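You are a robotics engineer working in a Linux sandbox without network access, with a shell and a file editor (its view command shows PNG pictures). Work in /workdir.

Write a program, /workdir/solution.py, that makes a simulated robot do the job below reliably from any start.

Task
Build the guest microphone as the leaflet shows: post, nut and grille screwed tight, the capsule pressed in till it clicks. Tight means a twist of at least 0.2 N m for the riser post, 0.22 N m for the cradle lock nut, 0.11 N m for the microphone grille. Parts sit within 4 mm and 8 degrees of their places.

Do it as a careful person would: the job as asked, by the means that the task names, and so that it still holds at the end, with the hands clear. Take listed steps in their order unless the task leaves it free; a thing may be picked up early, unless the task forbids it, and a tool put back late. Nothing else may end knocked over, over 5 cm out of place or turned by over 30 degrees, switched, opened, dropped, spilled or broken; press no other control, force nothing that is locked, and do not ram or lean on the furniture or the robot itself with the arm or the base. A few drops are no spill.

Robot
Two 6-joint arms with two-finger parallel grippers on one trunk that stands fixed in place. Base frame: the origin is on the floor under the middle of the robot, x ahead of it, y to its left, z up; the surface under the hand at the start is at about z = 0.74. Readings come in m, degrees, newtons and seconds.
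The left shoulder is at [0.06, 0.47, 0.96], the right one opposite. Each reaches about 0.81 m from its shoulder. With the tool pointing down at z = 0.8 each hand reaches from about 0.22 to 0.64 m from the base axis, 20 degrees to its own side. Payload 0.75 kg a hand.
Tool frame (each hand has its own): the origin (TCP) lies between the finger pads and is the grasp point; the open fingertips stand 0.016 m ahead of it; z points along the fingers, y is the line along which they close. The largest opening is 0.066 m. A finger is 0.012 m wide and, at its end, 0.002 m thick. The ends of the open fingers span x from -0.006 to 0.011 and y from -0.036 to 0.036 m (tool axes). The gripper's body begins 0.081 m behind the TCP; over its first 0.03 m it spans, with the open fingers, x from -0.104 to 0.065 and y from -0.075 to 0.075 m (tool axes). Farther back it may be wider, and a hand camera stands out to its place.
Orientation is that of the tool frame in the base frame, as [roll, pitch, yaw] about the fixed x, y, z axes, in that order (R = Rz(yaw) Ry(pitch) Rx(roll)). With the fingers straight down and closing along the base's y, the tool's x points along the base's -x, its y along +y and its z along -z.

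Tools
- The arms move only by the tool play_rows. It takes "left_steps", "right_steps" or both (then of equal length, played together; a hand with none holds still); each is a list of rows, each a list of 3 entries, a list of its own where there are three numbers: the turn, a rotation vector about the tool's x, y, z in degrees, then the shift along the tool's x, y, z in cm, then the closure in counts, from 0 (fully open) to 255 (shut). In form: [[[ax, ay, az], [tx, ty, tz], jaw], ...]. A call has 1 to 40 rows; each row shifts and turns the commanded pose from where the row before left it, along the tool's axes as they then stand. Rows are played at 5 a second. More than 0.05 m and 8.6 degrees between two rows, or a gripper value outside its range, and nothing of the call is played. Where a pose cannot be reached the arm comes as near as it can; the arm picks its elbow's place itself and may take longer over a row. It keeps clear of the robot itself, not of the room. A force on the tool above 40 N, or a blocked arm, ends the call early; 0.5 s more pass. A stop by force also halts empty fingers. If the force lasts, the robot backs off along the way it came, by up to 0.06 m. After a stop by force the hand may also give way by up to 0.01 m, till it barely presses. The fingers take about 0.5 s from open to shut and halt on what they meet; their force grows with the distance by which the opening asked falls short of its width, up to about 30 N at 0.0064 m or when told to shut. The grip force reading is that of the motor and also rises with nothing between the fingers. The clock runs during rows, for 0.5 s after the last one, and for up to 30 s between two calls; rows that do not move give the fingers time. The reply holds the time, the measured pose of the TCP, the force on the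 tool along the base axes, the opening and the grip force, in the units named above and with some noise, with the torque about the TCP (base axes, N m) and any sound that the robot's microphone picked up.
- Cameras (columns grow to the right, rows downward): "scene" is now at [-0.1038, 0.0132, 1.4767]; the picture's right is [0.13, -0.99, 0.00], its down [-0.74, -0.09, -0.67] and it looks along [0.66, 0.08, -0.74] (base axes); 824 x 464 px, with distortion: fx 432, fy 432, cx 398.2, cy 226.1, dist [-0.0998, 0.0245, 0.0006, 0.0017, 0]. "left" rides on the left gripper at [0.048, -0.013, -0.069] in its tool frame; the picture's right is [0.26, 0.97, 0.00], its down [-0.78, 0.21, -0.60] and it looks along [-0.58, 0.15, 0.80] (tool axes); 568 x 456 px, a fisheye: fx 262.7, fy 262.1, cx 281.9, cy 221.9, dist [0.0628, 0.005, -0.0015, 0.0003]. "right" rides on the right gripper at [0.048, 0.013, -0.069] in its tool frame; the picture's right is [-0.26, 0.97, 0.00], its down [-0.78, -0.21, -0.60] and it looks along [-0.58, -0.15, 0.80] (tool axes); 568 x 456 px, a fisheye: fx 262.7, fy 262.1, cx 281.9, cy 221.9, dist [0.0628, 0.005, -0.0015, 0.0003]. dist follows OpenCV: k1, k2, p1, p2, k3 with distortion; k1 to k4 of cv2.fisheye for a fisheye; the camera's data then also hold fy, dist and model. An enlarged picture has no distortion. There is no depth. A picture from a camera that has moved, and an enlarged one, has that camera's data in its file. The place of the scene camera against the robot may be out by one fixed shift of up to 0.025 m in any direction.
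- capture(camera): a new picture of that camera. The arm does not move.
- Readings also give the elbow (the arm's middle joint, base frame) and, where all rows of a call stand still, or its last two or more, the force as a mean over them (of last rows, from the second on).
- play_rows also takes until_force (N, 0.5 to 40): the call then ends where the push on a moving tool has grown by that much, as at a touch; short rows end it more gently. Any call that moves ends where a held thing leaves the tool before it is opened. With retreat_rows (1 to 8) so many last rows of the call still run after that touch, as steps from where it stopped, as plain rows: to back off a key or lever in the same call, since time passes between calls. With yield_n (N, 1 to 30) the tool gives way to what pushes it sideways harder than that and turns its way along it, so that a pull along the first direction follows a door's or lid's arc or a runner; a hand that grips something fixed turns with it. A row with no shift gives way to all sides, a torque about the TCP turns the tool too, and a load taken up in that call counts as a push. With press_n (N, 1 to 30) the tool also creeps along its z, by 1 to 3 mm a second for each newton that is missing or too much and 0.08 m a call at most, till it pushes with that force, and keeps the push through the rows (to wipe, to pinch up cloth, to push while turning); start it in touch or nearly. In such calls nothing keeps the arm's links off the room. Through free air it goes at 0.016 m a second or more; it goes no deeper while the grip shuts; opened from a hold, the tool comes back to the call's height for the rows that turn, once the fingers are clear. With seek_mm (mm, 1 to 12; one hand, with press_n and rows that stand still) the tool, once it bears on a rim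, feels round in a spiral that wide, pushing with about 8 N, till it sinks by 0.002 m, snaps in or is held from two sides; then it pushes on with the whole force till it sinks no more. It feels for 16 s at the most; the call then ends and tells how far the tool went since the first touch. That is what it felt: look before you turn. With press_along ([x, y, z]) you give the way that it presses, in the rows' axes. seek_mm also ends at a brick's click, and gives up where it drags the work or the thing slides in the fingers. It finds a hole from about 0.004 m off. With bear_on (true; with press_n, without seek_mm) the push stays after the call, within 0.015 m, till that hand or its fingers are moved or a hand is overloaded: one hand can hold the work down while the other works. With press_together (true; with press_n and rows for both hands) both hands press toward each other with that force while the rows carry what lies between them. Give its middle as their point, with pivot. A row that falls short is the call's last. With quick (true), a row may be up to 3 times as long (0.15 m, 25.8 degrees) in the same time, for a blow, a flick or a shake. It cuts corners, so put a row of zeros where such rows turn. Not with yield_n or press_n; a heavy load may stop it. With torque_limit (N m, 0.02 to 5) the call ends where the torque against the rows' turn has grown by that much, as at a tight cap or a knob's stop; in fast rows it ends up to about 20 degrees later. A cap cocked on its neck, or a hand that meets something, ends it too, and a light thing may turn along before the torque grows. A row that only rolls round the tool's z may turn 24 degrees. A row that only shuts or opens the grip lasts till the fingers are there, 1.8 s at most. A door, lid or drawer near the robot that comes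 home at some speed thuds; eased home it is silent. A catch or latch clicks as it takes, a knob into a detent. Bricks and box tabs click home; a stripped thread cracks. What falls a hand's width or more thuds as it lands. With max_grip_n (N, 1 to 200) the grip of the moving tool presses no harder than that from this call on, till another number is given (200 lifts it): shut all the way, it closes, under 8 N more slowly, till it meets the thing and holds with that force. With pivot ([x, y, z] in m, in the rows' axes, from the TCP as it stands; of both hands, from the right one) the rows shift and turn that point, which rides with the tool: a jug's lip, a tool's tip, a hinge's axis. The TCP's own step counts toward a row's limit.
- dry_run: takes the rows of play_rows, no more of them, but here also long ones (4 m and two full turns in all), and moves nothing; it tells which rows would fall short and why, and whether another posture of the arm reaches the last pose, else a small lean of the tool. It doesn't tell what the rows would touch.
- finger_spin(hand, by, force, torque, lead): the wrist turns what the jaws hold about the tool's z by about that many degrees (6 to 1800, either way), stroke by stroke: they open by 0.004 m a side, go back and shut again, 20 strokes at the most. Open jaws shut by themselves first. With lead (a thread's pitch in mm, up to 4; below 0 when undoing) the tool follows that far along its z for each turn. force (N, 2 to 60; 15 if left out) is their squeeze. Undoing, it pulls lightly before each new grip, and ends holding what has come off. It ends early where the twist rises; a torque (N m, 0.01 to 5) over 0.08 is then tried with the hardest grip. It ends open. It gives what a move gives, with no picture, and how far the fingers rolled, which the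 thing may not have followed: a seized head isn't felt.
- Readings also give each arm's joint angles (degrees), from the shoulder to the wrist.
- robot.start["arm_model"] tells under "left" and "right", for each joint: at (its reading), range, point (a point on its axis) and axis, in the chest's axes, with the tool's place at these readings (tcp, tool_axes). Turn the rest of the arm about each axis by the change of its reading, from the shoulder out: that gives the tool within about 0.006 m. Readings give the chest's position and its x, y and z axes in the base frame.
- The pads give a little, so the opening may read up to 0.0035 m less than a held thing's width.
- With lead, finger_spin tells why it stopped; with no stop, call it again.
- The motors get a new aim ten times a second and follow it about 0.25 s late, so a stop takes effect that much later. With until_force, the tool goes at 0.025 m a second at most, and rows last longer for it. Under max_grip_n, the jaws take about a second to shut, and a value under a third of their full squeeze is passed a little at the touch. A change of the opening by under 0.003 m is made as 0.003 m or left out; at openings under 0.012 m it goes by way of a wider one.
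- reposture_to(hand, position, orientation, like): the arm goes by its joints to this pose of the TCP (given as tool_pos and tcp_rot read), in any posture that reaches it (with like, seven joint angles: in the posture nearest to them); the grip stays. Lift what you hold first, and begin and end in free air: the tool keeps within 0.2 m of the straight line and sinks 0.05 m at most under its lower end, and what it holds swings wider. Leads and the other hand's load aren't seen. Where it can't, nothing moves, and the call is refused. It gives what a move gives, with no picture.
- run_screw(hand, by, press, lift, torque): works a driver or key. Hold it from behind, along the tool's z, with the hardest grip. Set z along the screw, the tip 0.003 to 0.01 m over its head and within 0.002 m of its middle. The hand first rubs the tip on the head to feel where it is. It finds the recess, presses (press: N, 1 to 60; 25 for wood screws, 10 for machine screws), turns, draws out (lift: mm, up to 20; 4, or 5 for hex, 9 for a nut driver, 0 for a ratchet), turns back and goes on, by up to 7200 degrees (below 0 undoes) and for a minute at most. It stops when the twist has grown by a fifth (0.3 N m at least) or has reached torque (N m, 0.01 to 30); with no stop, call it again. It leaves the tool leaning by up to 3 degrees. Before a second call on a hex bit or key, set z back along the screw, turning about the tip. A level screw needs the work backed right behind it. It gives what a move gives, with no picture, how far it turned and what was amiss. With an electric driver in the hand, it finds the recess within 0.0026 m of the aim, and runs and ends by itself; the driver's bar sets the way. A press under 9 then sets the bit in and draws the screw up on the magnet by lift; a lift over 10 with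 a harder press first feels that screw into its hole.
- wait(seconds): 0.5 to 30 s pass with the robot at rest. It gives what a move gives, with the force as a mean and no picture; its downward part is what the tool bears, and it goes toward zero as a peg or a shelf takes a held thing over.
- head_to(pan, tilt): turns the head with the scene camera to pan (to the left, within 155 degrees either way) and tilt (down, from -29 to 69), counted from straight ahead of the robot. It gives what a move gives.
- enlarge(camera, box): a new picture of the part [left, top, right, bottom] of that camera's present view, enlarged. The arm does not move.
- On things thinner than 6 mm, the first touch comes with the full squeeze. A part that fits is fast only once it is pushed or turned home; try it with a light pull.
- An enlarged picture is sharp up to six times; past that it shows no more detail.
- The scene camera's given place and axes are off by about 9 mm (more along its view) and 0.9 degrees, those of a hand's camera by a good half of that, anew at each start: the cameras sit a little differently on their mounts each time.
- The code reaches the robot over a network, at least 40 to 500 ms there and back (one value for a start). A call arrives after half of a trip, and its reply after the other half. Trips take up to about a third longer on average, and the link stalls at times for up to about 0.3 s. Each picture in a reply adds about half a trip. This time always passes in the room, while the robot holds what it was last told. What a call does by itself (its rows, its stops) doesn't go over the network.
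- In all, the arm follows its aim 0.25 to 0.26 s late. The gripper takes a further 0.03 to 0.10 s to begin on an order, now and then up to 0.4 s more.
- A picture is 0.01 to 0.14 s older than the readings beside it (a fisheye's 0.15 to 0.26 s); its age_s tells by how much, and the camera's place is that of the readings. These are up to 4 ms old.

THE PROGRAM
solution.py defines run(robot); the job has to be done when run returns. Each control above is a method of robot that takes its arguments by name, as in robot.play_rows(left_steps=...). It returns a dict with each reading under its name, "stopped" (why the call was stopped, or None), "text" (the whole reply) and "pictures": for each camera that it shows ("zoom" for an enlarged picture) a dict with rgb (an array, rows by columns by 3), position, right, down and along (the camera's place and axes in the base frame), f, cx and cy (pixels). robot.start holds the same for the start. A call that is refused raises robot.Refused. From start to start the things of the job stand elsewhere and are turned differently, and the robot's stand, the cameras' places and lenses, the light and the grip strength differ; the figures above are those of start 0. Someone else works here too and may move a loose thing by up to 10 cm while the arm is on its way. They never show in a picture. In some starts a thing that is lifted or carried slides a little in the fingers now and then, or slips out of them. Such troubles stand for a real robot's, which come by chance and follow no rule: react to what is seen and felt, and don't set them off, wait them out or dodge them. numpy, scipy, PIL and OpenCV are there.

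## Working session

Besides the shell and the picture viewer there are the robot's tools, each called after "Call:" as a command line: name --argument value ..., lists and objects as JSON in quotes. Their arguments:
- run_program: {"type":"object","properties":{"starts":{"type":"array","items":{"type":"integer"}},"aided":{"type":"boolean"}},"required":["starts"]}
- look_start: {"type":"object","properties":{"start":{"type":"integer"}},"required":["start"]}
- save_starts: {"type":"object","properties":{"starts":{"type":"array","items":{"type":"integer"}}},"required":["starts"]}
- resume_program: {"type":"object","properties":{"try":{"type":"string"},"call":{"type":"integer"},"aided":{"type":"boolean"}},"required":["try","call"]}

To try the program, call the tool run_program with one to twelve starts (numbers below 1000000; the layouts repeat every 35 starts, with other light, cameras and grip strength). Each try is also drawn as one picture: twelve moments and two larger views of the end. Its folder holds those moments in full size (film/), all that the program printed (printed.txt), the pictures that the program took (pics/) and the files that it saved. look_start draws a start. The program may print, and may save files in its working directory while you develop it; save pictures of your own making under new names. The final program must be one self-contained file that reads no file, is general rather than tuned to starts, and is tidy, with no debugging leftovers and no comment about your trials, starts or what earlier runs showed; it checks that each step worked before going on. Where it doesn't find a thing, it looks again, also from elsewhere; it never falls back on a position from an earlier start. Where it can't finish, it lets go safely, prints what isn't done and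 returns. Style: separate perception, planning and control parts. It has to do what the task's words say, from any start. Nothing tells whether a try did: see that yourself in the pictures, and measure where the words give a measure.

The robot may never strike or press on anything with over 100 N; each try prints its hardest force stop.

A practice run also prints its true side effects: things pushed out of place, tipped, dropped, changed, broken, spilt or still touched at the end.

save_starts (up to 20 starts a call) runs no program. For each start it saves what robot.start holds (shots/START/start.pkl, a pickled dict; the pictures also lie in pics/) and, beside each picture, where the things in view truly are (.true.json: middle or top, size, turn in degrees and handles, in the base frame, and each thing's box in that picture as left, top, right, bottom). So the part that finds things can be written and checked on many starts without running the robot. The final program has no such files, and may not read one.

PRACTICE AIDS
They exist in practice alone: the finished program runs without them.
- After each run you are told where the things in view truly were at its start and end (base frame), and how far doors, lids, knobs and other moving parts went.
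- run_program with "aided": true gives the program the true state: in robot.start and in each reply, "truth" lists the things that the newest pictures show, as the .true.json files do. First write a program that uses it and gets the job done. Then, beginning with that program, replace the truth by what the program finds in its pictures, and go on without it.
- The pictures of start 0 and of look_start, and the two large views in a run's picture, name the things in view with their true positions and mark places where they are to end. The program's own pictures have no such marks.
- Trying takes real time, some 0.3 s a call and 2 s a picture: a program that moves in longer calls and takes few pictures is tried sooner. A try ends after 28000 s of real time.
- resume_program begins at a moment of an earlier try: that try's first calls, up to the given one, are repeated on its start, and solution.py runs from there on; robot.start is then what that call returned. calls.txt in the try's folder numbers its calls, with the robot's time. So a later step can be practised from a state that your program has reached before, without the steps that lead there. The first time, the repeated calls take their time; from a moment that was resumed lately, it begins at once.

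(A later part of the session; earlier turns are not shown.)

```bash
cd /workdir/dev; cat src/m_fitter.py src/n_job.py
```

```text
# =============================================================================
# Control: screwing, swivelling and pressing
# =============================================================================

HIGH_LEANS, LOW_LEANS = (35, 40, 45, 30, 50, 55, 60, 65), (50, 45, 55, 40, 60)


class Fitter(Mover):
    """Works on parts that already stand on the microphone."""

    def on_axis(self, name, height):
        return apply(self.world.seat(name), height * UP)

    def height(self, name):
        return self.world.misfit(name)[1]

    def measure(self, arm, name):
        """Measures a part that stands on its thread."""
        best = self.sight.examine(arm, self.world[name], spread([0.5, 0.5, 1.5], [1, 1, 0.01]), spread([1, 1, 3], 2))
        if name in self.world.built:
            self.world[name].offset = self.world.nominal(self.world[name])
        elif best < seat_level(name) or self.world.sunken(name):
            self.check(arm, name, level=seat_level(name))
        if not self.world.engaged(name):
            raise Trouble(f"the {name} does not stand straight on its thread")

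    def best_orbit(self, name, grip, spare, span):
        points = [self.on_axis(name, grip.heights[0] + above) for above in (max(self.height(name), 0), 0)]
        leans = LOW_LEANS if grip is TIGHT_GRIPS["post"] else HIGH_LEANS
        return plan_orbit(self.rooms(name, "washer").values(), points, grip.width + spare, leans, span)

    def take_orbit(self, name, grip, spare, span):
        """Brings a hand round a threaded part, at the start of the orbit on which it best turns it."""
        orbit = self.best_orbit(name, grip, spare, span)
        self.stand_by(self.other(orbit.arm))
        point = self.on_axis(name, grip.heights[0] + max(self.height(name), 0))
        self.approach(orbit.arm, orbit.pose(point, orbit.first), orbit.opening)
        self.measure(orbit.arm, name)
        pose = orbit.pose(self.on_axis(name, grip.heights[0] + max(self.height(name), 0)), orbit.first)
        for share in (0.3, 0):
            orbit.arm.glide(shifted(nudged(pose, share * twist_between(pose, orbit.arm.pose)), 2 * MM * UP), learn=0.7)
        return orbit

    def take_hold(self, orbit, point, heading, force, tries=3):
        orbit.arm.settle(orbit.pose(point, heading), 1.2 * MM, 1.3 * MM, GRIP_POINT, tries)
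        orbit.arm.shut(force)

    def go_back(self, orbit, point, start, end):
        """Lets go at one heading, and takes the open hand round to another."""
        orbit.arm.relax()
        orbit.arm.open(orbit.opening)
        orbit.arm.follow(orbit.arc(point, start, end), learn=0.7, rest=2)

    def run_down(self, name, rest):
        """Turns a part down its thread with long, light strokes, till it stands rest above its seat.

        The first strokes bear down harder, as the part is loose till the thread has caught.
        """
        if self.height(name) < rest + 0.3 * MM:
            return
        grip, idle = SPIN_GRIPS[name], 0
        orbit = self.take_orbit(name, grip, 10 * MM, 100)
        gain = PITCH * orbit.span / 360
        while self.height(name) > rest + 0.5 * gain:
            before = self.height(name)
            loose = before > PARTS[name].stop - 1.1 * MM
            strokes = int(np.clip((before - rest) / gain, 1, 2 if loose else 5))
            for stroke in range(strokes):
                point = self.on_axis(name, grip.heights[0] + before - stroke * gain)
                self.take_hold(orbit, point, orbit.first, LIGHT, 6 if loose else 3)
                orbit.arm.follow(orbit.arc(point, orbit.first, orbit.last), 0.8, learn=0, push=4 if loose else 1)
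                self.go_back(orbit, point, orbit.last, orbit.first)
            self.measure(orbit.arm, name)
            idle = idle + strokes if before - self.height(name) < 0.3 * strokes * gain else 0
            if idle > 9 or idle > 1 and self.height(name) < rest + MM:
                break
        self.let_go(orbit.arm, orbit.opening)
        if self.height(name) > rest + MM:
            raise Trouble(f"the {name} does not go down its thread")

    def tighten(self, name, force, times):
        """Turns a part by its flats till it has stood still, and forced the fingers open, some times in a row.

        The squeeze on the flats limits the twist to about one and a half times what is asked for.
        """
        grip, stalls, lift = TIGHT_GRIPS[name], 0, 0.0
        self.hold_foot(self.best_orbit(name, grip, 7.5 * MM, 60), self.on_axis(name, grip.heights[0]))
        orbit = self.take_orbit(name, grip, 7.5 * MM, 60)
        arm, heading = orbit.arm, orbit.first
        for _ in range(12 + 2 * times):
            point = self.on_axis(name, grip.heights[0] + lift)
            self.take_hold(orbit, point, heading, force)
            if arm.gap < grip.width - 3 * MM or lift > 3.5 * MM:
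                raise Trouble(f"the fingers have not closed on the {name}")
            if arm.gap > grip.width + 3 * MM:
                lift, end = lift + MM, heading
            else:
                end, forced, carried = self.tug(orbit, point, heading, 2 if name == "post" else 0)
                stalls, heading = 0 if carried else stalls + forced, orbit.square_to(end + 16 * forced)
            if stalls == times:
                self.let_go(arm, orbit.opening)
                if self.other(arm).steadying:
                    self.let_go(self.other(arm), FOOTHOLD_GAP)
                return
            self.go_back(orbit, point + lift * UP, end, heading)
            self.measure(arm, name)
        raise Trouble(f"the {name} does not come tight")

    def tug(self, orbit, point, heading, push):
        """One stroke in small steps, which ends where the fingers are forced off the flats.

        Returns the heading at its end, whether they were, and whether the part has gone along for a good way.
        """
        arm, gaps = orbit.arm, [orbit.arm.gap]
        for start, heading in orbit.steps(heading, 5):
            arm.follow(orbit.arc(point, start, heading), 0.5, learn=0, push=push)
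            gaps.append(arm.gap)
            if abs(gaps[-1] - gaps[-2]) > 2 * MM:
                return heading, False, False
            if gaps[-1] > min(gaps) + 0.7 * MM:
                break
        return heading, gaps[-1] > min(gaps) + 0.7 * MM, sum(gap < min(gaps) + 0.4 * MM for gap in gaps) > 5

    def loosen(self, name):
        """Undoes a tight part by about a quarter of a turn."""
        grip = TIGHT_GRIPS[name]
        orbit = self.take_orbit(name, grip, 7.5 * MM, 60)
        point = self.on_axis(name, grip.heights[0])
        for _ in range(2):
            self.go_back(orbit, point, orbit.first, orbit.last)
            self.take_hold(orbit, point, orbit.last, FIRM)
            orbit.arm.follow(orbit.arc(point, orbit.last, orbit.first), 0.4, learn=0)
        self.let_go(orbit.arm, orbit.opening)

    def wring(self, name):
        """Turns a round part on in small steps against the other hand, till both feel a tight thread in two grips."""
        grip, proofs = TIGHT_GRIPS[name], 0
        orbit = self.take_orbit(name, grip, 10 * MM, 70)
        arm, holder = orbit.arm, self.other(orbit.arm)
        for _ in range(12):
            point, felt, tight = self.on_axis(name, grip.heights[0]), [], False
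            idle = holder.torque(point)
            self.take_hold(orbit, point, orbit.first, SNUG)
            for start, end in orbit.steps(orbit.first, 3.5):
                arm.follow(orbit.arc(point, start, end), 0.5, learn=0, push=2)
                felt.append(min(idle - holder.torque(point), arm.twist(point) + 0.05))
                tight = felt[-1] > 0.19 or sum(twist > 0.145 for twist in felt) > 3
                if tight:
                    break
            proofs = proofs + 1 if tight else 0
            if proofs == 2:
                self.let_go(arm, orbit.opening)
                return
            self.go_back(orbit, point, end, orbit.first)
            self.measure(arm, name)
        raise Trouble(f"the {name} does not come tight")

    def hold_foot(self, orbit, point):
        """Bears down on the foot with the hand that an orbit leaves free, so that it neither slides nor turns."""
        arm = self.other(orbit.arm)
        busy = Room(self.world, arm, orbit.bodies(point))
        pose = plan_foothold(self.room(arm, "foot", watched=True), busy, self.world["foot"])
        if pose is None:
            return
        self.stand_by(orbit.arm)
        arm.open(FOOTHOLD_GAP, rest=0)
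        self.travel(arm, arm.model.joints(shifted(pose, 0.02 * UP)))
        self.sight.locate(arm)
        for height in (10 * MM, 3 * MM):
            arm.glide(shifted(pose, height * UP), learn=0.7)
        arm.steadying = True
        for push in range(4, 25, 4):
            arm.glide(pose, learn=0, push=push, rest=2)
            if arm.force[2] > 13:
                break

    def hold_barrel(self):
        """Takes the barrel by its tail, so that it cannot turn along. Returns the arm that holds it."""
        barrel, tail, opening = self.world["barrel"], TAIL_GRIP.heights[0] * UP, TAIL_GRIP.width + 12 * MM
        planned = apply(barrel.pose, tail)
        arm, pose = plan_hold(self.rooms("barrel").values(), planned, opening)
        self.stand_by(self.other(arm))
        self.approach(arm, pose, opening)
        self.sight.examine(arm, barrel, self.world.play()[barrel], spread(1, 1))
        self.close_in(arm, shifted(pose, apply(barrel.pose, tail) - planned))
        arm.shut()
        if abs(arm.gap - TAIL_GRIP.width) > 3.5 * MM:
            raise Trouble("the fingers have not closed on the barrel")
        arm.steadying = True
        return arm

    def take_to_swivel(self, name, turn, leans=LEANS):
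        """Closes a hand on a part that is built in, to turn it by an angle or a share of it. Returns both."""
        body = self.world[name]
        kinds = [kind for kind in grasp_kinds(name, SWIVEL_GRIPS) if kind[2] in leans]
        start = Stand(self.rooms(), name, body.pose, 0.02)
        for limit in (50, 30, 15):
            turn = np.clip(turn, -limit, limit)
            end = Stand(self.rooms(name), name, turned(body.pose, rot_z(turn), body.place), 0.02, final=True)
            grasp, _ = cheapest_move(start, end, kinds) or (None, None)
            if grasp:
                self.stand_by(self.other(grasp.arm))
                self.approach(grasp.arm, body.pose @ grasp.pose, grasp.opening)
                self.check(grasp.arm, name)
                self.close_in(grasp.arm, body.pose @ grasp.pose)
                grasp.arm.shut(LIGHT)
                return grasp, limit
        raise Cramped(f"no grasp to turn the {name} by is free", body.place)

    def swivel(self, name, lead=0.0, within=2.0):
        """Turns a part about its axis till it faces the way it should, or lead short of that."""
        body = self.world[name]
        for _ in range(9):
            if abs(lead - self.world.misfit(name)[3]) < within:
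                return
            grasp, limit = self.take_to_swivel(name, lead - self.world.misfit(name)[3])
            arm, turn = grasp.arm, np.clip(lead - self.world.misfit(name)[3], -limit, limit)
            angles = np.linspace(0, turn + np.sign(turn) * 0.7, int(abs(turn) / 5) + 2)[1:]
            arm.follow([arm.model.joints(turned(arm.pose, rot_z(angle), body.place)) for angle in angles], 0.2, 0, 2)
            self.let_go(arm, grasp.opening)
            body.pose = turned(body.pose, rot_z(turn), body.place)
            self.check(arm, name)
        if abs(lead - self.world.misfit(name)[3]) > 4:
            raise Trouble(f"the {name} does not turn to its place")

    def close_in(self, arm, pose):
        """Slides the open hand in to a pose."""
        arm.glide(nudged(pose, 0.2 * twist_between(pose, arm.pose)), learn=0.7)
        arm.settle(pose, 0.8 * MM, 1.2 * MM, GRIP_POINT, 5)

    def press_home(self, name):
        """Presses a part down that has stuck on its way: where it stands highest, or else on both sides."""
        body, (radius, top) = self.world[name], PARTS[name].rim
        for _ in range(7):
            if self.world.seated(name) or not self.world.engaged(name):
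                break
            cocked = self.world.misfit(name)[2] > 5.5
            spot = top * UP + cocked * radius * unit(body.pose[2, :3] * [1, 1, 0])
            self.press(name, spot, 0 if cocked else max(2 * radius - 2 * MM, 0), self.on_axis(name, top)[2])
        if not self.world.seated(name):
            raise Trouble(f"the {name} does not go down to its seat")

    def click_home(self, name):
        """Presses a part into its catch. Without the click, only its height can show that it is in."""
        for _ in range(3):
            clicked = self.press(name, PARTS[name].rim[1] * UP, 0)
            sideways, height, _, _ = self.world.misfit(name)
            if sideways < 4 * MM and height < (1 if clicked else 0.45) * PARTS[name].stop:
                return
        raise Trouble(f"the {name} does not click in")

    def press(self, name, spot, gap, level=0.0):
        """Presses ever harder about a spot of a part, with the fingertips a gap apart, till they are down to a level.

        It ends early at a click, and tells whether there was one.
        """
        body = self.world[name]
        arm, pose = plan_press(self.rooms(name).values(), apply(body.pose, spot), gap)
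        self.stand_by(self.other(arm))
        arm.open(gap, rest=0)
        self.travel(arm, arm.model.joints(shifted(pose, HOVER * UP)))
        self.check(arm, name)
        pose = shifted(pose, apply(body.pose, spot) - apply(pose, FINGERTIP))
        arm.glide(shifted(pose, 0.012 * UP), learn=0.7)
        arm.settle(shifted(pose, 4 * MM * UP), 0.8 * MM, 1.5 * MM, FINGERTIP, 5)
        self.link.sounds.clear()
        correction, force = np.zeros(3), 1.0
        for _ in range(24):
            before = apply(arm.pose, FINGERTIP)
            arm.glide(shifted(pose, correction + min(arm.miss(pose, FINGERTIP)[1], 0) * UP), learn=0, push=force, rest=2)
            tip = apply(arm.pose, FINGERTIP)
            if self.link.heard("snap", "click") or tip[2] < level - 0.3 * MM or force > 31 or arm.force[2] > 33:
                break
            correction += 0.4 * (apply(pose, FINGERTIP) - tip) * [1, 1, 0]
            force += 2.5 if before[2] - tip[2] < 0.8 * MM else 1
        arm.relax()
        arm.glide(shifted(pose, HOVER * UP), learn=0.5, rest=2)
        arm.open()
        before, body.pose = body.pose, self.world.on_seat(name)
        self.check(arm, name, [before])
        return self.link.heard("snap", "click")


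# =============================================================================
# The job
# =============================================================================

PATIENCE = 6000


class Job(Fitter):
    """Builds the parts in one after the other, and checks each before it goes on."""

    trouble, lockings, locked = None, 0, False

    def persist(self, step, attempts):
        """Repeats a step till it tells that it is done, and sorts things out after each trouble."""
        for _ in range(attempts):
            if self.link.time > PATIENCE:
                raise Trouble("the job takes too long")
            try:
                if self.trouble:
                    self.recover()
                if step():
                    return
            except Trouble as trouble:
                print(f"Trying again: {trouble}.")
                self.trouble = trouble
        raise self.trouble or Trouble("a part does not get to its place")

    def recover(self):
        trouble, self.trouble = self.trouble, None
        for arm in self.arms.values():
            self.release(arm)
        self.review()
        if isinstance(trouble, Cramped):
            self.make_room(trouble.place)

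    def find_foot(self):
        if "foot" not in self.world:
            self.find("foot")
        return True

    def build(self, name):
        """Takes a part one step further. Tells whether it is built in."""
        if name not in self.world:
            self.find(name)
        if not self.world.engaged(name):
            self.move(name)
            return False
        self.world[name].ride(self.world[PARTS[name].base])
        special = {"post": self.screw_post, "nut": self.screw_nut, "capsule": self.click_home, "grille": self.screw_grille}
        special.get(name, self.press_home)(name)
        self.world.build_in(name)
        return True

    def screw_post(self, name):
        self.run_down(name, 0.7 * MM)
        self.tighten(name, FIRM, 4)

    def screw_nut(self, name):
        """Locks the cradle the right way round. If the post yields and takes it along, the nut is undone again."""
        self.run_down(name, 0.7 * MM)
        for _ in range(3):
            if self.locked:
                self.unlock_cradle()
            self.swivel("cradle", 2 if self.lockings else 1, 1.5)
            self.tighten(name, TIGHT, 2)
            self.locked, self.lockings = True, self.lockings + 1
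            self.check(self.arms["left"], "cradle")
            if abs(self.world.misfit("cradle")[3] + 0.5) < min(2.4 + 0.6 * self.lockings, 6):
                return
        raise Trouble("the cradle does not stay the right way round")

    def unlock_cradle(self):
        grasp, _ = self.take_to_swivel("cradle", 0, range(50, 91, 5))
        grasp.arm.steadying = True
        self.loosen("nut")
        self.locked = False
        self.let_go(grasp.arm, grasp.opening)

    def screw_grille(self, name):
        holder = self.hold_barrel()
        self.run_down(name, 0.5 * MM)
        self.wring(name)
        self.let_go(holder, TAIL_GRIP.width + 12 * MM)

    def secure_nut(self):
        """Tightens the nut once more, and the post through it, as work on the cradle's end may have eased them."""
        self.tighten("nut", TIGHT, 2)
        return True

    def square_flag(self):
        """Turns the flag back, which the barrel has taken along while the grille was screwed on."""
        for arm in self.arms.values():
            self.stand_by(arm)
        self.check(self.arms["right"], "flag")
        self.swivel("flag", within=2.5)
        return True

    def assemble(self):
        self.prepare()
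        self.persist(self.find_foot, 3)
        for name in PARTS:
            with contextlib.suppress(Trouble):
                self.persist(lambda: self.forestall(name), 3)
        for name in PARTS:
            self.persist(lambda: self.build(name), 14)
            if name == "grille":
                self.persist(self.secure_nut, 3)
                self.persist(self.square_flag, 4)

    def stand_down(self):
        """Lets go and takes both hands away from the work."""
        for arm in self.arms.values() if self.world else ():
            try:
                self.release(arm)
                arm.open(rest=0)
                self.travel(arm, park_joints(arm))
            except Trouble as trouble:
                print(f"The {arm.hand} arm stays where it is: {trouble}.")


def run(robot):
    job = Job(robot)
    try:
        job.assemble()
    except Trouble as trouble:
        print(f"Giving up: {trouble}.")
    job.stand_down()
    undone = [name for name in PARTS if not job.world or name not in job.world.built]
    print(f"Not built in: {', '.join(undone)}." if undone else "The microphone is built.")
```

```bash
cd /workdir/dev; cat src/i_grasps.py src/j_postures.py src/h_paths.py
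```

```text
# =============================================================================
# Planning: grasps and regrasps
# =============================================================================

HOVER = 0.035
LEANS = range(-160, 161, 5)


class Grasp:
    """One way to hold a part at a stand: the hand's pose in the part's frame, its opening and its cost."""

    def __init__(self, stand, arm, grip, lean, pose, opening, cost):
        self.stand, self.arm, self.grip, self.lean = stand, arm, grip, lean
        self.pose, self.opening, self.cost = pose, opening, cost

    def shun(self):
        """Makes grasps like this one dearer from now on."""
        self.arm.failures[self.stand.name, self.lean // 30] += 1


class Stand:
    """A pose of a part, which the hand comes down to from rise above, and the grasps that it allows."""

    def __init__(self, rooms, name, pose, rise=HOVER, cost=0.0, final=False):
        self.rooms, self.name, self.pose, self.rise, self.cost, self.final = rooms, name, pose, rise, cost, final
        self.known = {}

    def grasp(self, hand, kind):
        """The cheapest grasp of a kind, or None."""
        if (hand, kind) not in self.known:
            self.known[hand, kind] = self.best_grasp(self.rooms[hand], *kind)
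        return self.known[hand, kind]

    def least_cost(self, kinds, enough=0.0):
        """The cost of the cheapest grasp of any of some kinds, or of the first one that is cheap enough."""
        least = np.inf
        for kind, hand in itertools.product(kinds, self.rooms):
            if least > enough and self.grasp(hand, kind):
                least = min(least, self.grasp(hand, kind).cost)
        return least

    def best_grasp(self, room, grip, rank, lean, headings):
        if self.final and grip.makeshift:
            return None
        options, penalty = [], 0.15 * rank + 0.5 * grip.makeshift + 0.5 * (grip.roll != 0)
        penalty += 0.4 * room.arm.failures[self.name, lean // 30]
        for heading in headings:
            pose = grasp_pose(grip, rank, lean, heading)
            hand = self.pose @ pose
            if hand[2, 2] < -0.15 and abs(hand[2, 1]) < 0.4:
                stops = reachable(room.arm, hand, self.rise)
                if stops:
                    options.append((awkwardness(stops) + 6 * hand[2, 1] ** 2 + penalty, stops, pose))
        best = None
        for cost, stops, pose in sorted(options, key=lambda option: option[0]):
            if best and best.cost < cost + 0.35:
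                break
            for spare, extra in ((11 * MM, 0), (6 * MM, 1)):
                opening, clearance = min(grip.width + spare, FULL_GAP), 0.015
                for joints in stops:
                    if clearance > 2 * MM:
                        clearance = room.clearance(joints, opening, clearance)
                if clearance > 2 * MM:
                    total = cost + extra + 4 * MM / clearance
                    if not best or total < best.cost:
                        best = Grasp(self, room.arm, grip, lean, pose, opening, total)
                if clearance > 2 * MM or clearance < -3 * MM:
                    break
        return best


@cache
def grasp_pose(grip, rank, lean, heading):
    return leaning([grip.x, 0, grip.heights[rank]], heading, lean, grip.roll) @ make_pose(-GRIP_POINT)


def grasp_kinds(name, *tables):
    """The grasps of a part by the grips in some tables, grouped into those that its symmetry makes alike."""
    return [(grip, rank, lean, headings) for table in tables for grip in table[name]
            for rank in range(len(grip.heights)) for lean in ((90, -90) if grip.roll == 90 else LEANS)
            for headings in ([(each,) for each in grip.headings] if name == "cradle" or table is SWIVEL_GRIPS
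                             else [grip.headings])]


def reachable(arm, pose, rise):
    """The joint angles at a pose and above it, if the arm can come straight down to it."""
    stops = []
    for share in (0, 1, 0.4):
        stops.append(arm.model.joints(shifted(pose, share * rise * UP)))
        if joint_margin(stops[-1]) < 2 or abs(stops[-1] - stops[0]).max() > 50:
            return None
    return stops


def free_spots(world, name, hand, count):
    """Places on the board with room about them, at an easy reach of a hand."""
    grid = twist_grid((0, 0.11, 0.015), (1, 0.35, 0.015))[:, :3] + world["board"].place
    cloud = np.vstack([apply(body.pose, body.shape.cloud[::3]) for body in world.others("board", name)])
    room = cKDTree(cloud[:, :2]).query(grid[:, :2])[0] - SHAPES[name].radius
    reach = np.linalg.norm((grid - shoulder(hand))[:, :2], axis=1)
    scores = np.where(room > 8 * MM, 1 + np.minimum(room, 0.05) / 0.05 - ((reach - 0.43) / 0.2) ** 2, 0)
    return grid[best_apart(scores, grid, 0.07, count)]


def side_stands(world, rooms, name):
    """Stands at which a part may be set down to take it anew."""
    stands = []
    for hand in SIDES:
        for spot in free_spots(world, name, hand, 2):
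            for rest in resting_poses(name):
                upright, lying = rest[2, 2] > 0.99, abs(rest[2, 2]) < 0.5
                yaws = range(0, 360, 60) if lying or name == "cradle" else (0, 45) if name == "flag" else (0,)
                for yaw in yaws if upright or lying else ():
                    pose = make_pose(spot, rot_z(azimuth(spot - shoulder(hand)) + yaw)) @ rest
                    stands.append(Stand({hand: rooms[hand]} if lying else rooms, name, pose, cost=2.0 + 0.5 * lying))
    return stands


def tipping_stands(world, rooms, name):
    """Stands at which a part that lies upside down is set on its edge, from where it tips over."""
    stands = []
    for hand in SIDES if world[name].axis[2] < -0.5 else ():
        for spot in free_spots(world, name, hand, 2):
            for tilt, yaw in itertools.product((40, -40, 60, -60, 80, -80), range(0, 360, 45)):
                rotation = rot_z(azimuth(spot - shoulder(hand)) + yaw) @ rot_y(tilt)
                low = (SHAPES[name].corners @ rotation.T)[:, 2].min()
                place = spot - rotation @ SHAPES[name].middle * [1, 1, 0] - low * UP
                stands.append(Stand({hand: rooms[hand]}, name, make_pose(place, rotation), cost=abs(tilt) / 20))
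    return sorted(stands, key=lambda stand: stand.cost)


def plan_step(start, stands, kinds):
    """The cheapest single move from a stand to any of some others, or None."""
    best, least = None, np.inf
    for stand in stands:
        move = cheapest_move(start, stand, kinds) if stand.cost + 1.5 < least else None
        if move and move[0].cost + move[1].cost + stand.cost < least:
            best, least = move, move[0].cost + move[1].cost + stand.cost
    return best


def plan_move(start, goal, sides, kinds):
    """The first move of the cheapest way from a stand to the goal: the grasps at its two ends."""
    order = itertools.count()
    queue, done = [(0.0, next(order), 0.0, start, None, None)], set()
    while queue:
        _, _, spent, stand, target, first = heapq.heappop(queue)
        if target is None:
            if stand.final:
                return first
            if stand not in done:
                done.add(stand)
                for target in (goal, *sides):
                    ahead = spent + target.cost + (1 if target.final else 2.5)
                    heapq.heappush(queue, (ahead, next(order), spent, stand, target, first))
        elif target not in done:
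            move = cheapest_move(stand, target, kinds)
            if move:
                spent += move[0].cost + move[1].cost + target.cost
                heapq.heappush(queue, (spent + 1.5 * (not target.final), next(order), spent, target, None, first or move))
    return None


def cheapest_move(source, target, kinds):
    """The cheapest grasp that two stands share, as it is at each."""
    lead = target if target.final else source
    best, least = None, np.inf
    options = [(lead.grasp(hand, kind), hand, kind) for hand in SIDES if hand in source.rooms and hand in target.rooms
               for kind in kinds]
    for grasp, hand, kind in sorted((option for option in options if option[0]), key=lambda option: option[0].cost):
        if grasp.cost + 0.7 > least:
            break
        move = source.grasp(hand, kind), target.grasp(hand, kind)
        if all(move) and move[0].cost + move[1].cost < least:
            best, least = move, move[0].cost + move[1].cost
    return best


def aligned(arm, hand, goal):
    """The hand pose near a planned one that brings what the arm holds to a goal."""
    part, name = hand @ arm.in_hand, arm.held.name
    rotation = rot_between(part[:3, 2], goal[:3, 2])
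    if name in PERIODS:
        turn = wrap(azimuth(goal[:3, :3].T @ rotation @ part[:3, 0]), PERIODS[name])
        rotation = rot_vec(-turn * goal[:3, 2]) @ rotation
    return shifted(turned(hand, rotation, part[:3, 3]), goal[:3, 3] - part[:3, 3])


# =============================================================================
# Planning: postures for watching, turning, holding and pressing
# =============================================================================

FINGERTIP = np.array([4 * MM, 0, 15.5 * MM])
FOOTHOLD_GAP = 0.04


def park_joints(arm):
    """Where an arm hides nothing from the head."""
    return arm.model.joints(leaning([0.30, 0.42 * SIDES[arm.hand], 1.07], 0, 0))


def watch_joints(arm, world):
    """Where an idle arm waits: off to its side, with its camera on the microphone."""
    heading = -50 * SIDES[arm.hand]
    return arm.model.joints(leaning(world["foot"].place + rot_z(heading) @ [-0.30, 0, 0.23], heading, 40))


def vantages(arm):
    """Joint angles at which a hand's camera sees its side of the board in various ways."""
    side = SIDES[arm.hand]
    for x, y, turn, lean, roll in ((0.40, 0.20, 0, 0, 0), (0.47, 0.10, 0, 30, 0), (0.38, 0.26, 0, 0, 70),
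                                   (0.45, 0.08, -30, 40, 0), (0.50, 0.18, 30, 35, 0), (0.42, 0.16, 0, 10, -60),
                                   (0.50, 0.40, 0, 15, 0), (0.27, 0.17, 55, 0, 0)):
        place = np.array([x, side * y, 0.95])
        yield arm.model.joints(leaning(place, azimuth(place - shoulder(arm.hand)) + side * turn, lean, roll))


def way_out(room, pose, gap):
    """The pose to which an open hand best backs off from a grasp."""
    options = []
    for back, rise in ((45, 15), (45, 0), (25, 35), (0, 50), (30, 0)):
        shift = (rise * UP - back * pose[:3, 2]) * MM
        path = [room.arm.model.joints(shifted(pose, share * shift)) for share in (0.15, 0.35, 0.65, 1)]
        least = min(room.clearance(joints, gap, 2 * MM) for joints in path)
        feasible = min(map(joint_margin, path)) > 0 and abs(path[-1] - path[0]).max() < 50
        options.append((least - (not feasible), -len(options), shifted(pose, shift)))
    return max(options, key=lambda option: option[:2])[2]


class Orbit:
    """The headings, from first to last clockwise, over which a leaning hand can turn an upright part."""

    def __init__(self, arm, opening, lean, first, last):
        self.arm, self.opening, self.lean, self.first, self.last = arm, opening, lean, first, last

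    @property
    def span(self):
        return self.first - self.last

    def pose(self, point, heading):
        return leaning(point, heading, self.lean) @ make_pose(-GRIP_POINT)

    def steps(self, start, size):
        """The headings at the start and the end of each small step of a stroke."""
        headings = np.linspace(start, self.last, round((start - self.last) / size) + 1)
        return zip(headings, headings[1:])

    def bodies(self, point):
        """The hand and the forearm, at the ends and in the middle of a stroke."""
        return [body for heading in np.linspace(self.first, self.last, 3)
                for body in self.arm.bodies(self.arm.model.joints(self.pose(point, heading)))]

    def arc(self, point, start, end):
        headings = np.linspace(start, end, int(abs(end - start) / 5) + 2)[1:]
        return [self.arm.model.joints(self.pose(point, heading)) for heading in headings]

    def square_to(self, heading):
        """The best start of a stroke on eight flats, to which the fingers are square at a heading."""
        start = self.first - (self.first - heading) % 45
        return start if start > self.last + 19 else self.first


def free_orbits(room, points, opening, lean, elbow):
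    """The orbits at a lean about some points of an axis that are clear and keep the elbow bent."""
    arm, run, last = room.arm, [], None
    for heading in azimuth(points[0] - shoulder(arm.hand)) + np.arange(100, -101, -5):
        stops = [arm.model.joints(leaning(point, heading, lean) @ make_pose(-GRIP_POINT)) for point in points]
        free = all(joint_margin(joints) > 3 and joints[2] > elbow and room.clearance(joints, opening, 5 * MM) > 2.5 * MM
                   for joints in stops)
        run = [] if not free else run + [heading] if run and abs(stops[0] - last).max() < 18 else [heading]
        last = stops[0]
        if run:
            yield Orbit(arm, opening, lean, run[0], run[-1])


def plan_orbit(rooms, points, opening, leans, span):
    """The orbit at the first lean that allows the span, else the widest one. A stretched arm is the last resort."""
    best = None
    for elbow, enough in ((STEADY_ELBOW, 50), (STEADY_ELBOW - 7, 40), (0, 20)):
        for lean, room in itertools.product(leans, rooms):
            for orbit in free_orbits(room, points, opening, lean, elbow):
                best = orbit if best is None or orbit.span > best.span + 1 else best
            if best and best.span > span - 1:
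                break
        if best and best.span > enough - 1:
            spare = max(best.span - span, 0) / 2
            return Orbit(best.arm, opening, best.lean, best.first - spare, best.last + spare)
    raise Cramped("no hand has room to turn the part", points[0])


def plan_press(rooms, point, gap):
    """The arm and the hand pose with which the fingertips, a gap apart, best press down about a point."""
    options = []
    for room, lean, turn in itertools.product(rooms, range(0, 71, 5), (0, 15, -15, 30, -30)):
        pose = leaning(point, azimuth(point - shoulder(room.arm.hand)) + turn, lean) @ make_pose(-FINGERTIP)
        stops = reachable(room.arm, pose, HOVER)
        if stops and room.clearance(stops[0], gap, 4 * MM) > 0.5 * MM:
            options.append((lean / 30 + abs(turn) / 20 + awkwardness(stops), room.arm, pose))
    if not options:
        raise Cramped("no hand has room to press on the part", point)
    return min(options, key=lambda option: option[0])[1:]


def plan_foothold(room, busy, foot):
    """The hand pose with which two fingertips best bear down on the foot, clear of the room of a busy hand."""
    arm, options = room.arm, [(np.inf, None)]
    ahead = azimuth(foot.place - shoulder(arm.hand))
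    for side, turn, lean in itertools.product(range(-100, 101, 20), range(-60, 61, 20), range(30, 61, 10)):
        point = apply(foot.pose, 21.8 * MM * UP) - rot_z(ahead + side) @ [0.046, 0, 0]
        pose = leaning(point, ahead + turn, lean) @ make_pose(-FINGERTIP)
        stops = abs(side - turn) < 41 and reachable(arm, pose, 0.02)
        if stops:
            clearance = min(room.clearance(joints, FOOTHOLD_GAP, 0.012) for joints in stops[:2])
            if clearance > 5 * MM:
                spare = max(busy.clearance(stops[0], FOOTHOLD_GAP, 0.03), 2 * MM)
                options.append((awkwardness(stops) + abs(turn) / 90 + 6 * MM / clearance + 0.02 / spare, pose))
    return min(options, key=lambda option: option[0])[1]


def plan_hold(rooms, point, opening):
    """The arm and the hand pose that best take hold of an upright stem from the side."""
    options = []
    for room, lean, turn, roll in itertools.product(rooms, range(60, 96, 5), range(-80, 81, 10), (0, 180)):
        pose = leaning(point, azimuth(point - shoulder(room.arm.hand)) + turn, lean, roll) @ make_pose(-GRIP_POINT)
        stops = [room.arm.model.joints(pose @ make_pose(-back * UP)) for back in (0, 0.02, 0.045)]
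        if min(map(joint_margin, stops)) > 3 and abs(stops[-1] - stops[0]).max() < 50:
            clearance = min(room.clearance(joints, opening, 0.015) for joints in stops)
            if clearance > 1.5 * MM:
                cost = awkwardness(stops) + 6 * MM / clearance + SIDES[room.arm.hand] * turn / 200
                options.append((cost, room.arm, pose))
    if not options:
        raise Cramped("no hand has room to hold the barrel", point)
    return min(options, key=lambda option: option[0])[1:]


# =============================================================================
# Planning: clearance and paths
# =============================================================================

class Room:
    """The obstacles of one arm, as clouds of points."""

    def __init__(self, world, arm, bodies):
        self.world, self.arm = world, arm
        bodies = [body for body in bodies if body.name != "board"]
        self.clouds = [apply(body.pose, body.shape.cloud) for body in bodies]
        self.clouds = [cloud[cloud[:, 2] > min(BOARD_Z, cloud[:, 2].max()) - MM] for cloud in self.clouds]
        self.clouds += np.array_split(world.edge() - 1.5 * MM * UP, 16)
        self.middles = np.array([(cloud.min(axis=0) + cloud.max(axis=0)) / 2 for cloud in self.clouds])
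        self.radii = np.array([np.linalg.norm(np.ptp(cloud, axis=0)) / 2 for cloud in self.clouds])

    def gap_to(self, shape, pose, enough):
        """The clearance of a shape from the things, the surfaces and the bounds of the work space."""
        corners = apply(pose, shape.corners)
        x, y, z = (corners - self.world["board"].place).T
        plate = np.maximum(corners[:, 0] - 0.19, corners[:, 2] - 0.87)
        clutter = np.max([y + 0.50, 0.10 - x, z - 0.09, 0.7 * (z + y + 0.505)], axis=0)
        least = min(enough, (corners[:, 2] - self.world.ground(corners, 8 * MM)).min() + 1.5 * MM,
                    0.61 - y.max(), 0.27 - x.max(), plate.min(), clutter.min())
        local = inverse(pose)
        near = np.flatnonzero(shape.distance(apply(local, self.middles)) - self.radii < least)
        if len(near):
            least = min(least, shape.distance(apply(local, np.vstack([self.clouds[k] for k in near]))).min())
        return least

    def clearance(self, joints, gap, enough=0.03, load=None):
        """The least clearance of the arm, counting the bulky links as larger than they are."""
        forearm, pose = self.arm.model.links(joints)
        least = self.gap_to(PALMS[self.arm.hand], pose, enough + 4 * MM) - 4 * MM
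        pieces = [(body.shape, body.pose, 0) for body in finger_bodies(pose, gap)] + [(FOREARM, forearm, 10 * MM)]
        if load is not None:
            pieces.append((load.shape, pose @ load.pose, 0))
        for shape, at, extra in pieces:
            if least > 0:
                least = self.gap_to(shape, at, least + extra) - extra
        return least

    def route(self, start, end, gap, load=None):
        """The shortest path in the joints from start to end that keeps well clear, or as well as can be."""
        ends = [(self.arm.model.pose(joints)[:3, 3], self.clearance(joints, gap, 0.04, load)) for joints in (start, end)]

        def lack(joints):
            """The share of the allowance that is used up. Near the ends, less clearance is asked for."""
            place = self.arm.model.pose(joints)[:3, 3]
            need = min(0.03, *(min(0.8 * free, free) + 0.3 * np.linalg.norm(place - at) for at, free in ends))
            return (need - self.clearance(joints, gap, max(need, MM), load)) / (0.6 * max(need, 0) + 3 * MM)

        stops = [start, end, *detours(start, end)]
        queue, done = [(0.0, 0.0, (0,), True)], set()
        while queue:
            _, spent, path, checked = heapq.heappop(queue)
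            here = stops[path[-1]]
            if path[-1] in done:
                continue
            if not checked:
                worst = 0.0
                for joints in np.linspace(here, stops[path[-2]], int(joint_span(here, stops[path[-2]]) / 2.5) + 2)[:-1]:
                    worst = max(worst, lack(joints)) if worst < 1 else worst
                if worst < 1:
                    spent += 250 * max(worst - 0.1, 0)
                    heapq.heappush(queue, (spent + joint_span(here, end), spent, path, True))
            elif here is end:
                return [stops[k] for k in path[1:]]
            else:
                done.add(path[-1])
                for k, stop in enumerate(stops):
                    ahead = spent + joint_span(here, stop) + 2
                    heapq.heappush(queue, (ahead + joint_span(stop, end), ahead, (*path, k), False))
        raise Trouble(f"the {self.arm.hand} arm finds no clear way")


def joint_span(a, b):
    return np.linalg.norm((b - a) * [1, 1, 1, 0.4, 0.5, 0.3])


def detours(start, end):
    """Postures that a path may go by: its ends with the arm raised or drawn in, and blends of the two."""
    draw = np.random.default_rng(0).uniform
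    blends = start + draw(size=(30, 6)) * (end - start) + draw([-20, -45, -15, 0, 0, 0], [20, -10, 30, 0, 0, 0], (30, 6))
    raised = [joints + [0, -lift, bend, 0, 0, 0] for joints in (start, end)
              for lift, bend in ((5, 0), (10, 0), (18, 0), (30, 0), (0, -10), (12, 12), (30, 25))]
    return np.clip([*raised, *blends], JOINT_LOW, JOINT_HIGH)
```

```bash
cd /workdir/dev; cat src/k_arm.py src/g_sight.py
```

```text
# =============================================================================
# Control: one arm
# =============================================================================

class Link:
    """Passes calls on to the robot, and the readings of each reply to both arms."""

    def __init__(self, robot):
        self.robot, self.sounds, self.time = robot, [], 0.0
        self.arms = {hand: Arm(self, hand, robot.start) for hand in SIDES}

    def call(self, control, **arguments):
        try:
            reply = getattr(self.robot, control)(**arguments)
        except self.robot.Refused as refusal:
            raise Trouble(f"{control} was refused: {refusal}") from refusal
        self.sounds += [line for line in reply["text"].splitlines() if line.startswith("heard")]
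        self.time = reply.get("time_s", self.time)
        for arm in self.arms.values():
            if arm.hand + "_tool_pos" in reply:
                arm.read(reply)
        return reply

    def heard(self, *sounds):
        return any(sound in line for sound in sounds for line in self.sounds)


class Arm:
    """Moves a hand to true poses, against the friction and the sag of its joints.

    A joint comes to rest short of its aim by a slowly changing bias, plus its
    play on the side that it last came from.
    """

    PLAY = np.array([0.08, 0.6, 0.18, 0.08, 0.1, 0.08])
    STIFFNESS = np.array([43, 280, 227, 10.4, 37, 10.4])
    MOST_BIAS = np.array([2, 2, 2, 8, 4, 8.0])
    REVERSAL = np.array([0.05, 0.12, 0.08, 0.2, 0.12, 0.2])

    def __init__(self, link, hand, start):
        self.link, self.hand, self.model = link, hand, Calibration(hand)
        self.eye = Body(hand + " camera", None, np.eye(4))
        self.jaw, self.held, self.steadying, self.failures = 0, None, False, Counter()
        self.read(start)
        self.aim, self.bias, self.side = self.joints.copy(), np.zeros(6), np.zeros(6)

    def read(self, reply):
        rotation = Rotation.from_euler("xyz", reply[self.hand + "_tcp_rot"], degrees=True).as_matrix()
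        self.tool = make_pose(reply[self.hand + "_tool_pos"], rotation)
        self.joints = tool_joints(self.hand, self.tool)
        self.gap, self.squeeze = reply[self.hand + "_finger_gap"], reply[self.hand + "_finger_force"]
        self.force, self.moment = np.array(reply[self.hand + "_ft_force"]), np.array(reply[self.hand + "_moment"])
        self.update()

    def update(self, keep_load=False):
        """Puts the camera where the calibration has it. The load goes along, or stays where it was seen."""
        load = self.held.pose if self.held and keep_load else None
        self.pose = self.model.pose(self.joints)
        self.eye.pose = self.pose @ self.model.camera
        if load is not None:
            self.held.pose = load

    @property
    def in_hand(self):
        return self.model.camera @ self.held.offset

    def torque(self, point):
        """The clockwise torque that the hand exerts about the vertical through a point."""
        return (self.moment + np.cross(self.pose[:3, 3] - point, self.force))[2]

    def twist(self, point):
        """The same torque for a hand that comes from above, reckoned also from what the last joint bears."""
        return (self.torque(point) + self.moment @ self.pose[:3, 2] / min(self.pose[2, 2], -0.5)) / 2

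    def play(self, aims, rest=1, **options):
        """Plays one row for each aim of the joints, then some rows at rest."""
        aims = [*aims, *[aims[-1] if len(aims) else self.aim] * rest]
        rows, last = [], self.aim
        for aim in aims:
            count = int(np.ceil(self.stride(last, aim) / 1.1 + 1e-6))
            for share in np.arange(count):
                before, after = (last + (aim - last) * (share + k) / count for k in (0, 1))
                step = inverse(tool_pose(self.hand, before)) @ tool_pose(self.hand, after)
                rows.append(([vec_of(step[:3, :3]).tolist(), (100 * step[:3, 3]).tolist(), self.jaw], after))
            last = aim
        for first in range(0, len(rows), 40):
            steps, reached = zip(*rows[first:first + 40])
            reply = self.link.call("play_rows", **{self.hand + "_steps": list(steps)}, **options)
            self.aim = reached[-1]
            if reply["stopped"] or "out of reach" in reply["text"]:
                self.aim = self.joints.copy()
                if "left the tool" in reply["text"]:
                    if self.held:
                        raise Slip(f"the {self.drop().name} left the {self.hand} hand")
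                    nearest = np.argmin([abs(aim - self.joints).sum() for aim in aims])
                    return self.play(aims[nearest + 1:] or aims[-1:], 0, **options)
                if reply["stopped"] or self.stride(self.joints, aims[-1]) > 0.5:
                    raise Trouble(f"the {self.hand} arm was stopped: {reply['stopped'] or 'out of reach'}")
                return

    def stride(self, before, after):
        """The size of a step of the joints, in rows at full speed."""
        twist = twist_between(tool_pose(self.hand, before), tool_pose(self.hand, after))
        return max(np.linalg.norm(twist[:3]) / 0.04, np.linalg.norm(twist[3:]) / 7.5, abs(after - before).max() / 12)

    def follow(self, path, speed=1.0, learn=1.0, rest=1, push=0.0):
        """Goes along a path of joint angles, easing in and out.

        learn is the share of the miss at the end that is put down to bias. push
        is the force with which the fingertips bear down on what holds them up.
        """
        path = np.array([self.joints, *path])
        path = np.vstack([np.linspace(a, b, int(abs(b - a).max() / 5) + 2)[:-1] for a, b in zip(path, path[1:])]
                         + [path[-1]])
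        along = np.cumsum([0] + [self.stride(a, b) + 1e-9 for a, b in zip(path, path[1:])])
        count = int(np.ceil(along[-1] / speed + 1))
        ramp = np.minimum(np.minimum(np.arange(count), np.arange(count)[::-1]) + 1, 2.5)
        marks = np.cumsum(ramp) / ramp.sum() * along[-1]
        aims, last = [], self.joints
        for joints in np.array([np.interp(marks, along, column) for column in path.T]).T:
            self.side = np.clip(self.side + (joints - last) / self.REVERSAL, -1, 1)
            lead = self.bias + self.PLAY * self.side + (push * self.give(joints) if push else 0)
            aims.append(np.clip(joints + lead, AIM_LOW, AIM_HIGH))
            last = joints
        self.play(aims, rest)
        self.bias = np.clip(self.bias + learn * (path[-1] - self.joints), -self.MOST_BIAS, self.MOST_BIAS)

    def relax(self):
        """Takes any push off what the hand touches."""
        self.follow([self.joints], learn=0)

    def give(self, joints):
        """By how much the aims must lead some joint angles for each newton with which the fingertips bear down."""
        heights = np.array([apply(self.model.pose(joints + step), FINGERTIP)[2] for step in (0, *0.01 * np.eye(6))])
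        levers = np.degrees((heights[0] - heights[1:]) / 0.01)
        return np.degrees(levers / self.STIFFNESS)

    def line(self, start, end):
        """The joint angles along a straight move of the hand."""
        twist = twist_between(start, end)
        count = int(max(np.linalg.norm(twist[:3]) / 0.01, np.linalg.norm(twist[3:]) / 3)) + 1
        return [self.model.joints(nudged(start, twist * (k + 1) / count)) for k in range(count)]

    def glide(self, pose, speed=0.4, **options):
        self.follow(self.line(self.pose, pose), speed, **options)

    def miss(self, pose, point=(0, 0, 0)):
        """How far a point of the hand lies off from where the pose has it: sideways, and in height."""
        off = apply(self.pose, point) - apply(pose, point)
        return np.hypot(off[0], off[1]), off[2]

    def settle(self, pose, sideways=0.5 * MM, height=1.0 * MM, point=(0, 0, 0), tries=8):
        """Corrects the hand till it stands at the pose, unless it bears hard on something. Tells whether it does."""
        for _ in range(tries):
            off, above = self.miss(pose, point)
            if off < sideways and abs(above) < height:
                return True
            if np.linalg.norm(self.force) > 20:
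                break
            self.glide(pose, learn=0.6)
        return False

    def lower(self, pose, start, end, step, point):
        """Goes down in steps between two heights above a pose, till it is held up. Returns the height reached."""
        for height in np.linspace(start, end, int(np.ceil((start - end) / step - 0.01)) + 1)[1:]:
            self.glide(shifted(pose, height * UP), 0.3, learn=0)
            if self.miss(pose, point)[1] - height > 6 * MM:
                break
        return self.miss(pose, point)[1]

    def feel(self, pose, rim, point):
        """Circles ever wider on a rim with a light push, till the load sinks in. Returns the height reached."""
        middle = shifted(pose, (rim - 6 * MM) * UP)
        for radius in (1.2 * MM, 2.4 * MM, 3.6 * MM):
            if self.miss(pose, point)[1] < rim - 3.5 * MM:
                break
            circle = [shifted(middle, rot_z(angle) @ [radius, 0, 0]) for angle in range(0, 361, 45)]
            self.follow([self.model.joints(each) for each in (*circle, middle)], 0.05, learn=0)
        return self.miss(pose, point)[1]

    def open(self, gap=FULL_GAP, rest=3):
        """Asks for an opening, and gives the fingers some rows of time."""
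        self.jaw = int(np.clip(255 * (1 - gap / FULL_GAP), 0, 255))
        if rest:
            self.play([], rest, max_grip_n=200)

    def shut(self, force=FIRM):
        self.jaw = 255
        self.play([], 5, max_grip_n=force)

    @property
    def opening(self):
        """The widest that the fingers are or will be."""
        return max(self.gap, FULL_GAP * (1 - self.jaw / 255))

    def take(self, body):
        """Notes that a part is now between the fingers."""
        self.held = body
        body.ride(self.eye)

    def drop(self):
        body, self.held = self.held, None
        if body:
            body.ride(None)
        return body

    def bodies(self, joints=None):
        """The hand and the forearm, as they stand or at other joint angles."""
        forearm, pose = self.model.links(self.joints if joints is None else joints)
        carrier = self.eye if joints is None else None
        pose = pose if carrier is None else self.eye.pose @ inverse(self.model.camera)
        return [*finger_bodies(pose, self.gap, carrier), Body("palm", PALMS[self.hand], pose, carrier),
                Body("forearm", FOREARM, forearm)]


# =============================================================================
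# Perception: the cameras
# =============================================================================

SURE, LIKELY = 0.62, 0.47
SWIVEL = spread(0.01, [0.01, 0.01, 10])


class Sight:
    """Takes pictures and keeps the world, the cameras' stands and the arms' calibrations true to them."""

    def __init__(self, link):
        self.link, self.arms = link, link.arms
        self.world = self.overview = None
        self.wholes = {}

    def blockers(self):
        return self.world.others("board") + [body for arm in self.arms.values() for body in arm.bodies()]

    def capture(self, camera):
        return self.link.call("capture", camera=camera)["pictures"][camera]

    def enlarged(self, camera, whole, point, radius):
        """An enlarged view of a ball about a point."""
        aspect = whole.size / whole.size.min() if camera == "scene" else np.ones(2)
        half = np.clip(radius / whole.pixel_size(point), whole.size.min() / 12, whole.size.min() / 2.2) * aspect
        middle = np.clip(whole.project(point), half, whole.size - half)
        box = np.r_[middle - half, middle + half].round().astype(int).tolist()
        return View(self.link.call("enlarge", camera=camera, box=box)["pictures"]["zoom"], whole.mount, whole.board_tone)

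    def from_head(self, point, radius):
        return self.enlarged("scene", self.overview, point, radius)

    def from_hand(self, arm):
        return View(self.capture(arm.hand), arm.eye, self.wholes[arm.hand].board_tone)

    def halves(self):
        """Two views from the head that cover the board and the table about it."""
        return [self.from_head(self.world["board"].place + [0.015, y, 0.01], 0.21) for y in (0.22, -0.22)]

    def find_board(self):
        """Pins the world to the board, and finds the true stand of the scene camera in it."""
        middle = np.array([0.46, 0.03, BOARD_Z])
        for pan, tilt in ((0, 50), (12, 46), (-12, 54)):
            self.link.call("head_to", pan=pan, tilt=tilt)
            self.link.call("wait", seconds=0.5)
            picture = self.capture("scene")
            head = Body("scene camera", None, camera_pose(picture))
            self.overview = View(picture, head)
            if search([self.overview], World(middle).others(), [], head, spread([45, 45, 12], 0.7), 12) > LIKELY:
                break
        else:
            raise Trouble("the parts board is not seen")
        shift = (picture["position"] - head.place) * [1, 1, 0]
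        self.world, head.pose = World(middle + shift), shifted(head.pose, shift)
        self.overview.balance(self.world["board"])
        views = self.halves()
        fit([*views, self.overview], self.world.others(), [], {head: spread(10, 1)}, 3 * MM)
        return views

    def find_camera(self, arm):
        """Measures where a camera sits on its hand, from the edges of the open fingers."""
        picture = self.capture(arm.hand)
        nominal = inverse(nudged(np.eye(4), HAND_IN_TOOL)) @ inverse(arm.tool) @ camera_pose(picture)
        whole = View(picture, Body("camera", None, nominal))
        views = [whole, self.enlarged(arm.hand, whole, np.array([0, 0, -0.005]), 0.05)]
        best = search(views, finger_bodies(np.eye(4), arm.gap), [], whole.mount, spread(4, 0.4))
        arm.model.camera = whole.mount.pose
        arm.update()
        self.wholes[arm.hand] = View(picture, arm.eye)
        self.wholes[arm.hand].balance(self.world["board"])
        return best

    def survey(self, names, views, level=LIKELY):
        """Looks for things anywhere in some views, and from the head more closely where it sees one."""
        for name in names:
            known = [self.world["board"], *self.blockers()]
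            best, pose = find_part(views, self.world, known, name)
            if best > 0.3 and views[0].mount is self.overview.mount:
                middle = apply(pose, SHAPES[name].middle)
                view = self.from_head(middle, max(0.07, SHAPES[name].radius))
                best, pose = match_part(view, self.world, known, name, view.project(middle), 5)
            if best > level:
                self.world.put(name, pose)

    def recheck(self, views):
        """Finds the foot anew if some views from the head do not bear it out, and so the loose parts."""
        if "foot" in self.world and quality(views, [self.world["foot"]], self.blockers()) < SURE:
            foot = self.world["foot"]
            self.seek([self.from_head(foot.middle, 0.19)], foot, spread([45, 45, 0.01], 0.001), [foot.offset])
        for name in self.world.loose():
            if not self.world[name].carrier and belief(views, self.world[name], self.blockers()) < 0.3:
                self.world.forget(name)
        self.survey([name for name in TINTS if name not in self.world], views, SURE)

    def locate(self, arm):
        """Learns from a picture where an arm's camera stands. Returns the view, or None if it is not made out."""
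        view = self.from_hand(arm)
        doubt, expected = 4 * arm.model.doubt(arm.joints), arm.eye.pose
        landmarks, blockers = [body for body in self.world.others() if body is not arm.held], self.blockers()
        reach = np.sqrt(doubt[:3, :3].trace() + doubt[3:, 3:].trace() * np.radians(0.2) ** 2)
        if reach > 6 * MM:
            search([view], landmarks, blockers, arm.eye, doubt / 3)
        spreads = fit([view], landmarks, blockers, {arm.eye: doubt}, np.clip(reach, 2 * MM, 4 * MM),
                      priors={arm.eye: expected})
        made_out = quality([view], landmarks, blockers) > 0.4
        view.mount = Body("camera", None, arm.eye.pose)
        if made_out:
            arm.model.learn(arm.joints, arm.eye.pose, spreads[arm.eye])
        arm.update()
        return view if made_out else None

    def examine(self, arm, body, near, wide, watched=True, elsewhere=()):
        """Measures a thing and the microphone, with an arm's camera and, if watched, that of the other one.

        The thing should lie within the spread near; else it is sought within the
        spread wide, also about the poses elsewhere. Returns the belief in what is found.
        """
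        views, eyes = [self.from_hand(arm)], [arm]
        for other in self.arms.values():
            whole = self.wholes[other.hand]
            if watched and other is not arm and whole.shows(whole.project(body.middle), 20):
                views.insert(0, self.enlarged(other.hand, whole, body.middle - 0.012 * UP, body.shape.radius + 0.035))
                eyes.append(other)
        bodies, blockers = self.world.others(), self.blockers()
        free = {**{each.eye: 4 * each.model.doubt(each.joints) for each in eyes}, **self.world.play(), body: near}
        priors = {each: each.offset if each is body else self.world.nominal(each) for each in free}
        spreads = fit(views, bodies, blockers, free, 3 * MM, priors=priors)
        doubtful = [(each, deviation) for each, deviation in {**self.far_play(), body: wide}.items()
                    if self.is_doubtful(views, each, SURE if each is body else LIKELY)]
        for each, deviation in doubtful:
            self.seek(views, each, deviation, [*self.world.turns(each, priors[each]), *(elsewhere if each is body else ())])
            priors[each] = each.offset
        if doubtful:
            spreads = fit(views, bodies, blockers, free, 1.5 * MM, priors=priors)
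        if self.is_doubtful(views[-1:], self.world["foot"], 0.2, 60):
            raise Trouble("the foot is not where it was")
        best = belief(views, body, blockers)
        if quality(views[-1:], bodies, blockers) > 0.45:
            arm.model.learn(arm.joints, arm.eye.pose, spreads[arm.eye])
        for each in eyes:
            each.update(keep_load=True)
        return best

    def far_play(self):
        """How far a knock may have moved the foot and the cradle."""
        play = {"foot": spread([7, 7, 0.01], 0.001), "cradle": SWIVEL}
        return {body: play[body.name] for body in self.world.play() if body.name in play}

    def is_doubtful(self, views, body, level, share=15):
        """Whether any view that shows a fair share of a thing fails to bear it out."""
        outlines = [Outline(view, [body], self.blockers(), 5) for view in views]
        return any(outline.weights.sum() > share and outline.quality() < level for outline in outlines)

    def seek(self, views, body, deviation, priors):
        """Searches each view for a thing about some offsets, and leaves it where they all bear it out best."""
        bodies, blockers = [each for each in self.world.others() if body in each.chain()], self.blockers()
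        found = [(quality(views, bodies, blockers) + 0.04, body.offset)]
        for prior, first in itertools.product(priors, range(len(views))):
            body.offset = prior
            found.append((search(views[first:] + views[:first], bodies, blockers, body, deviation, 4), body.offset))
        body.offset = max(found, key=lambda entry: entry[0])[1]
```

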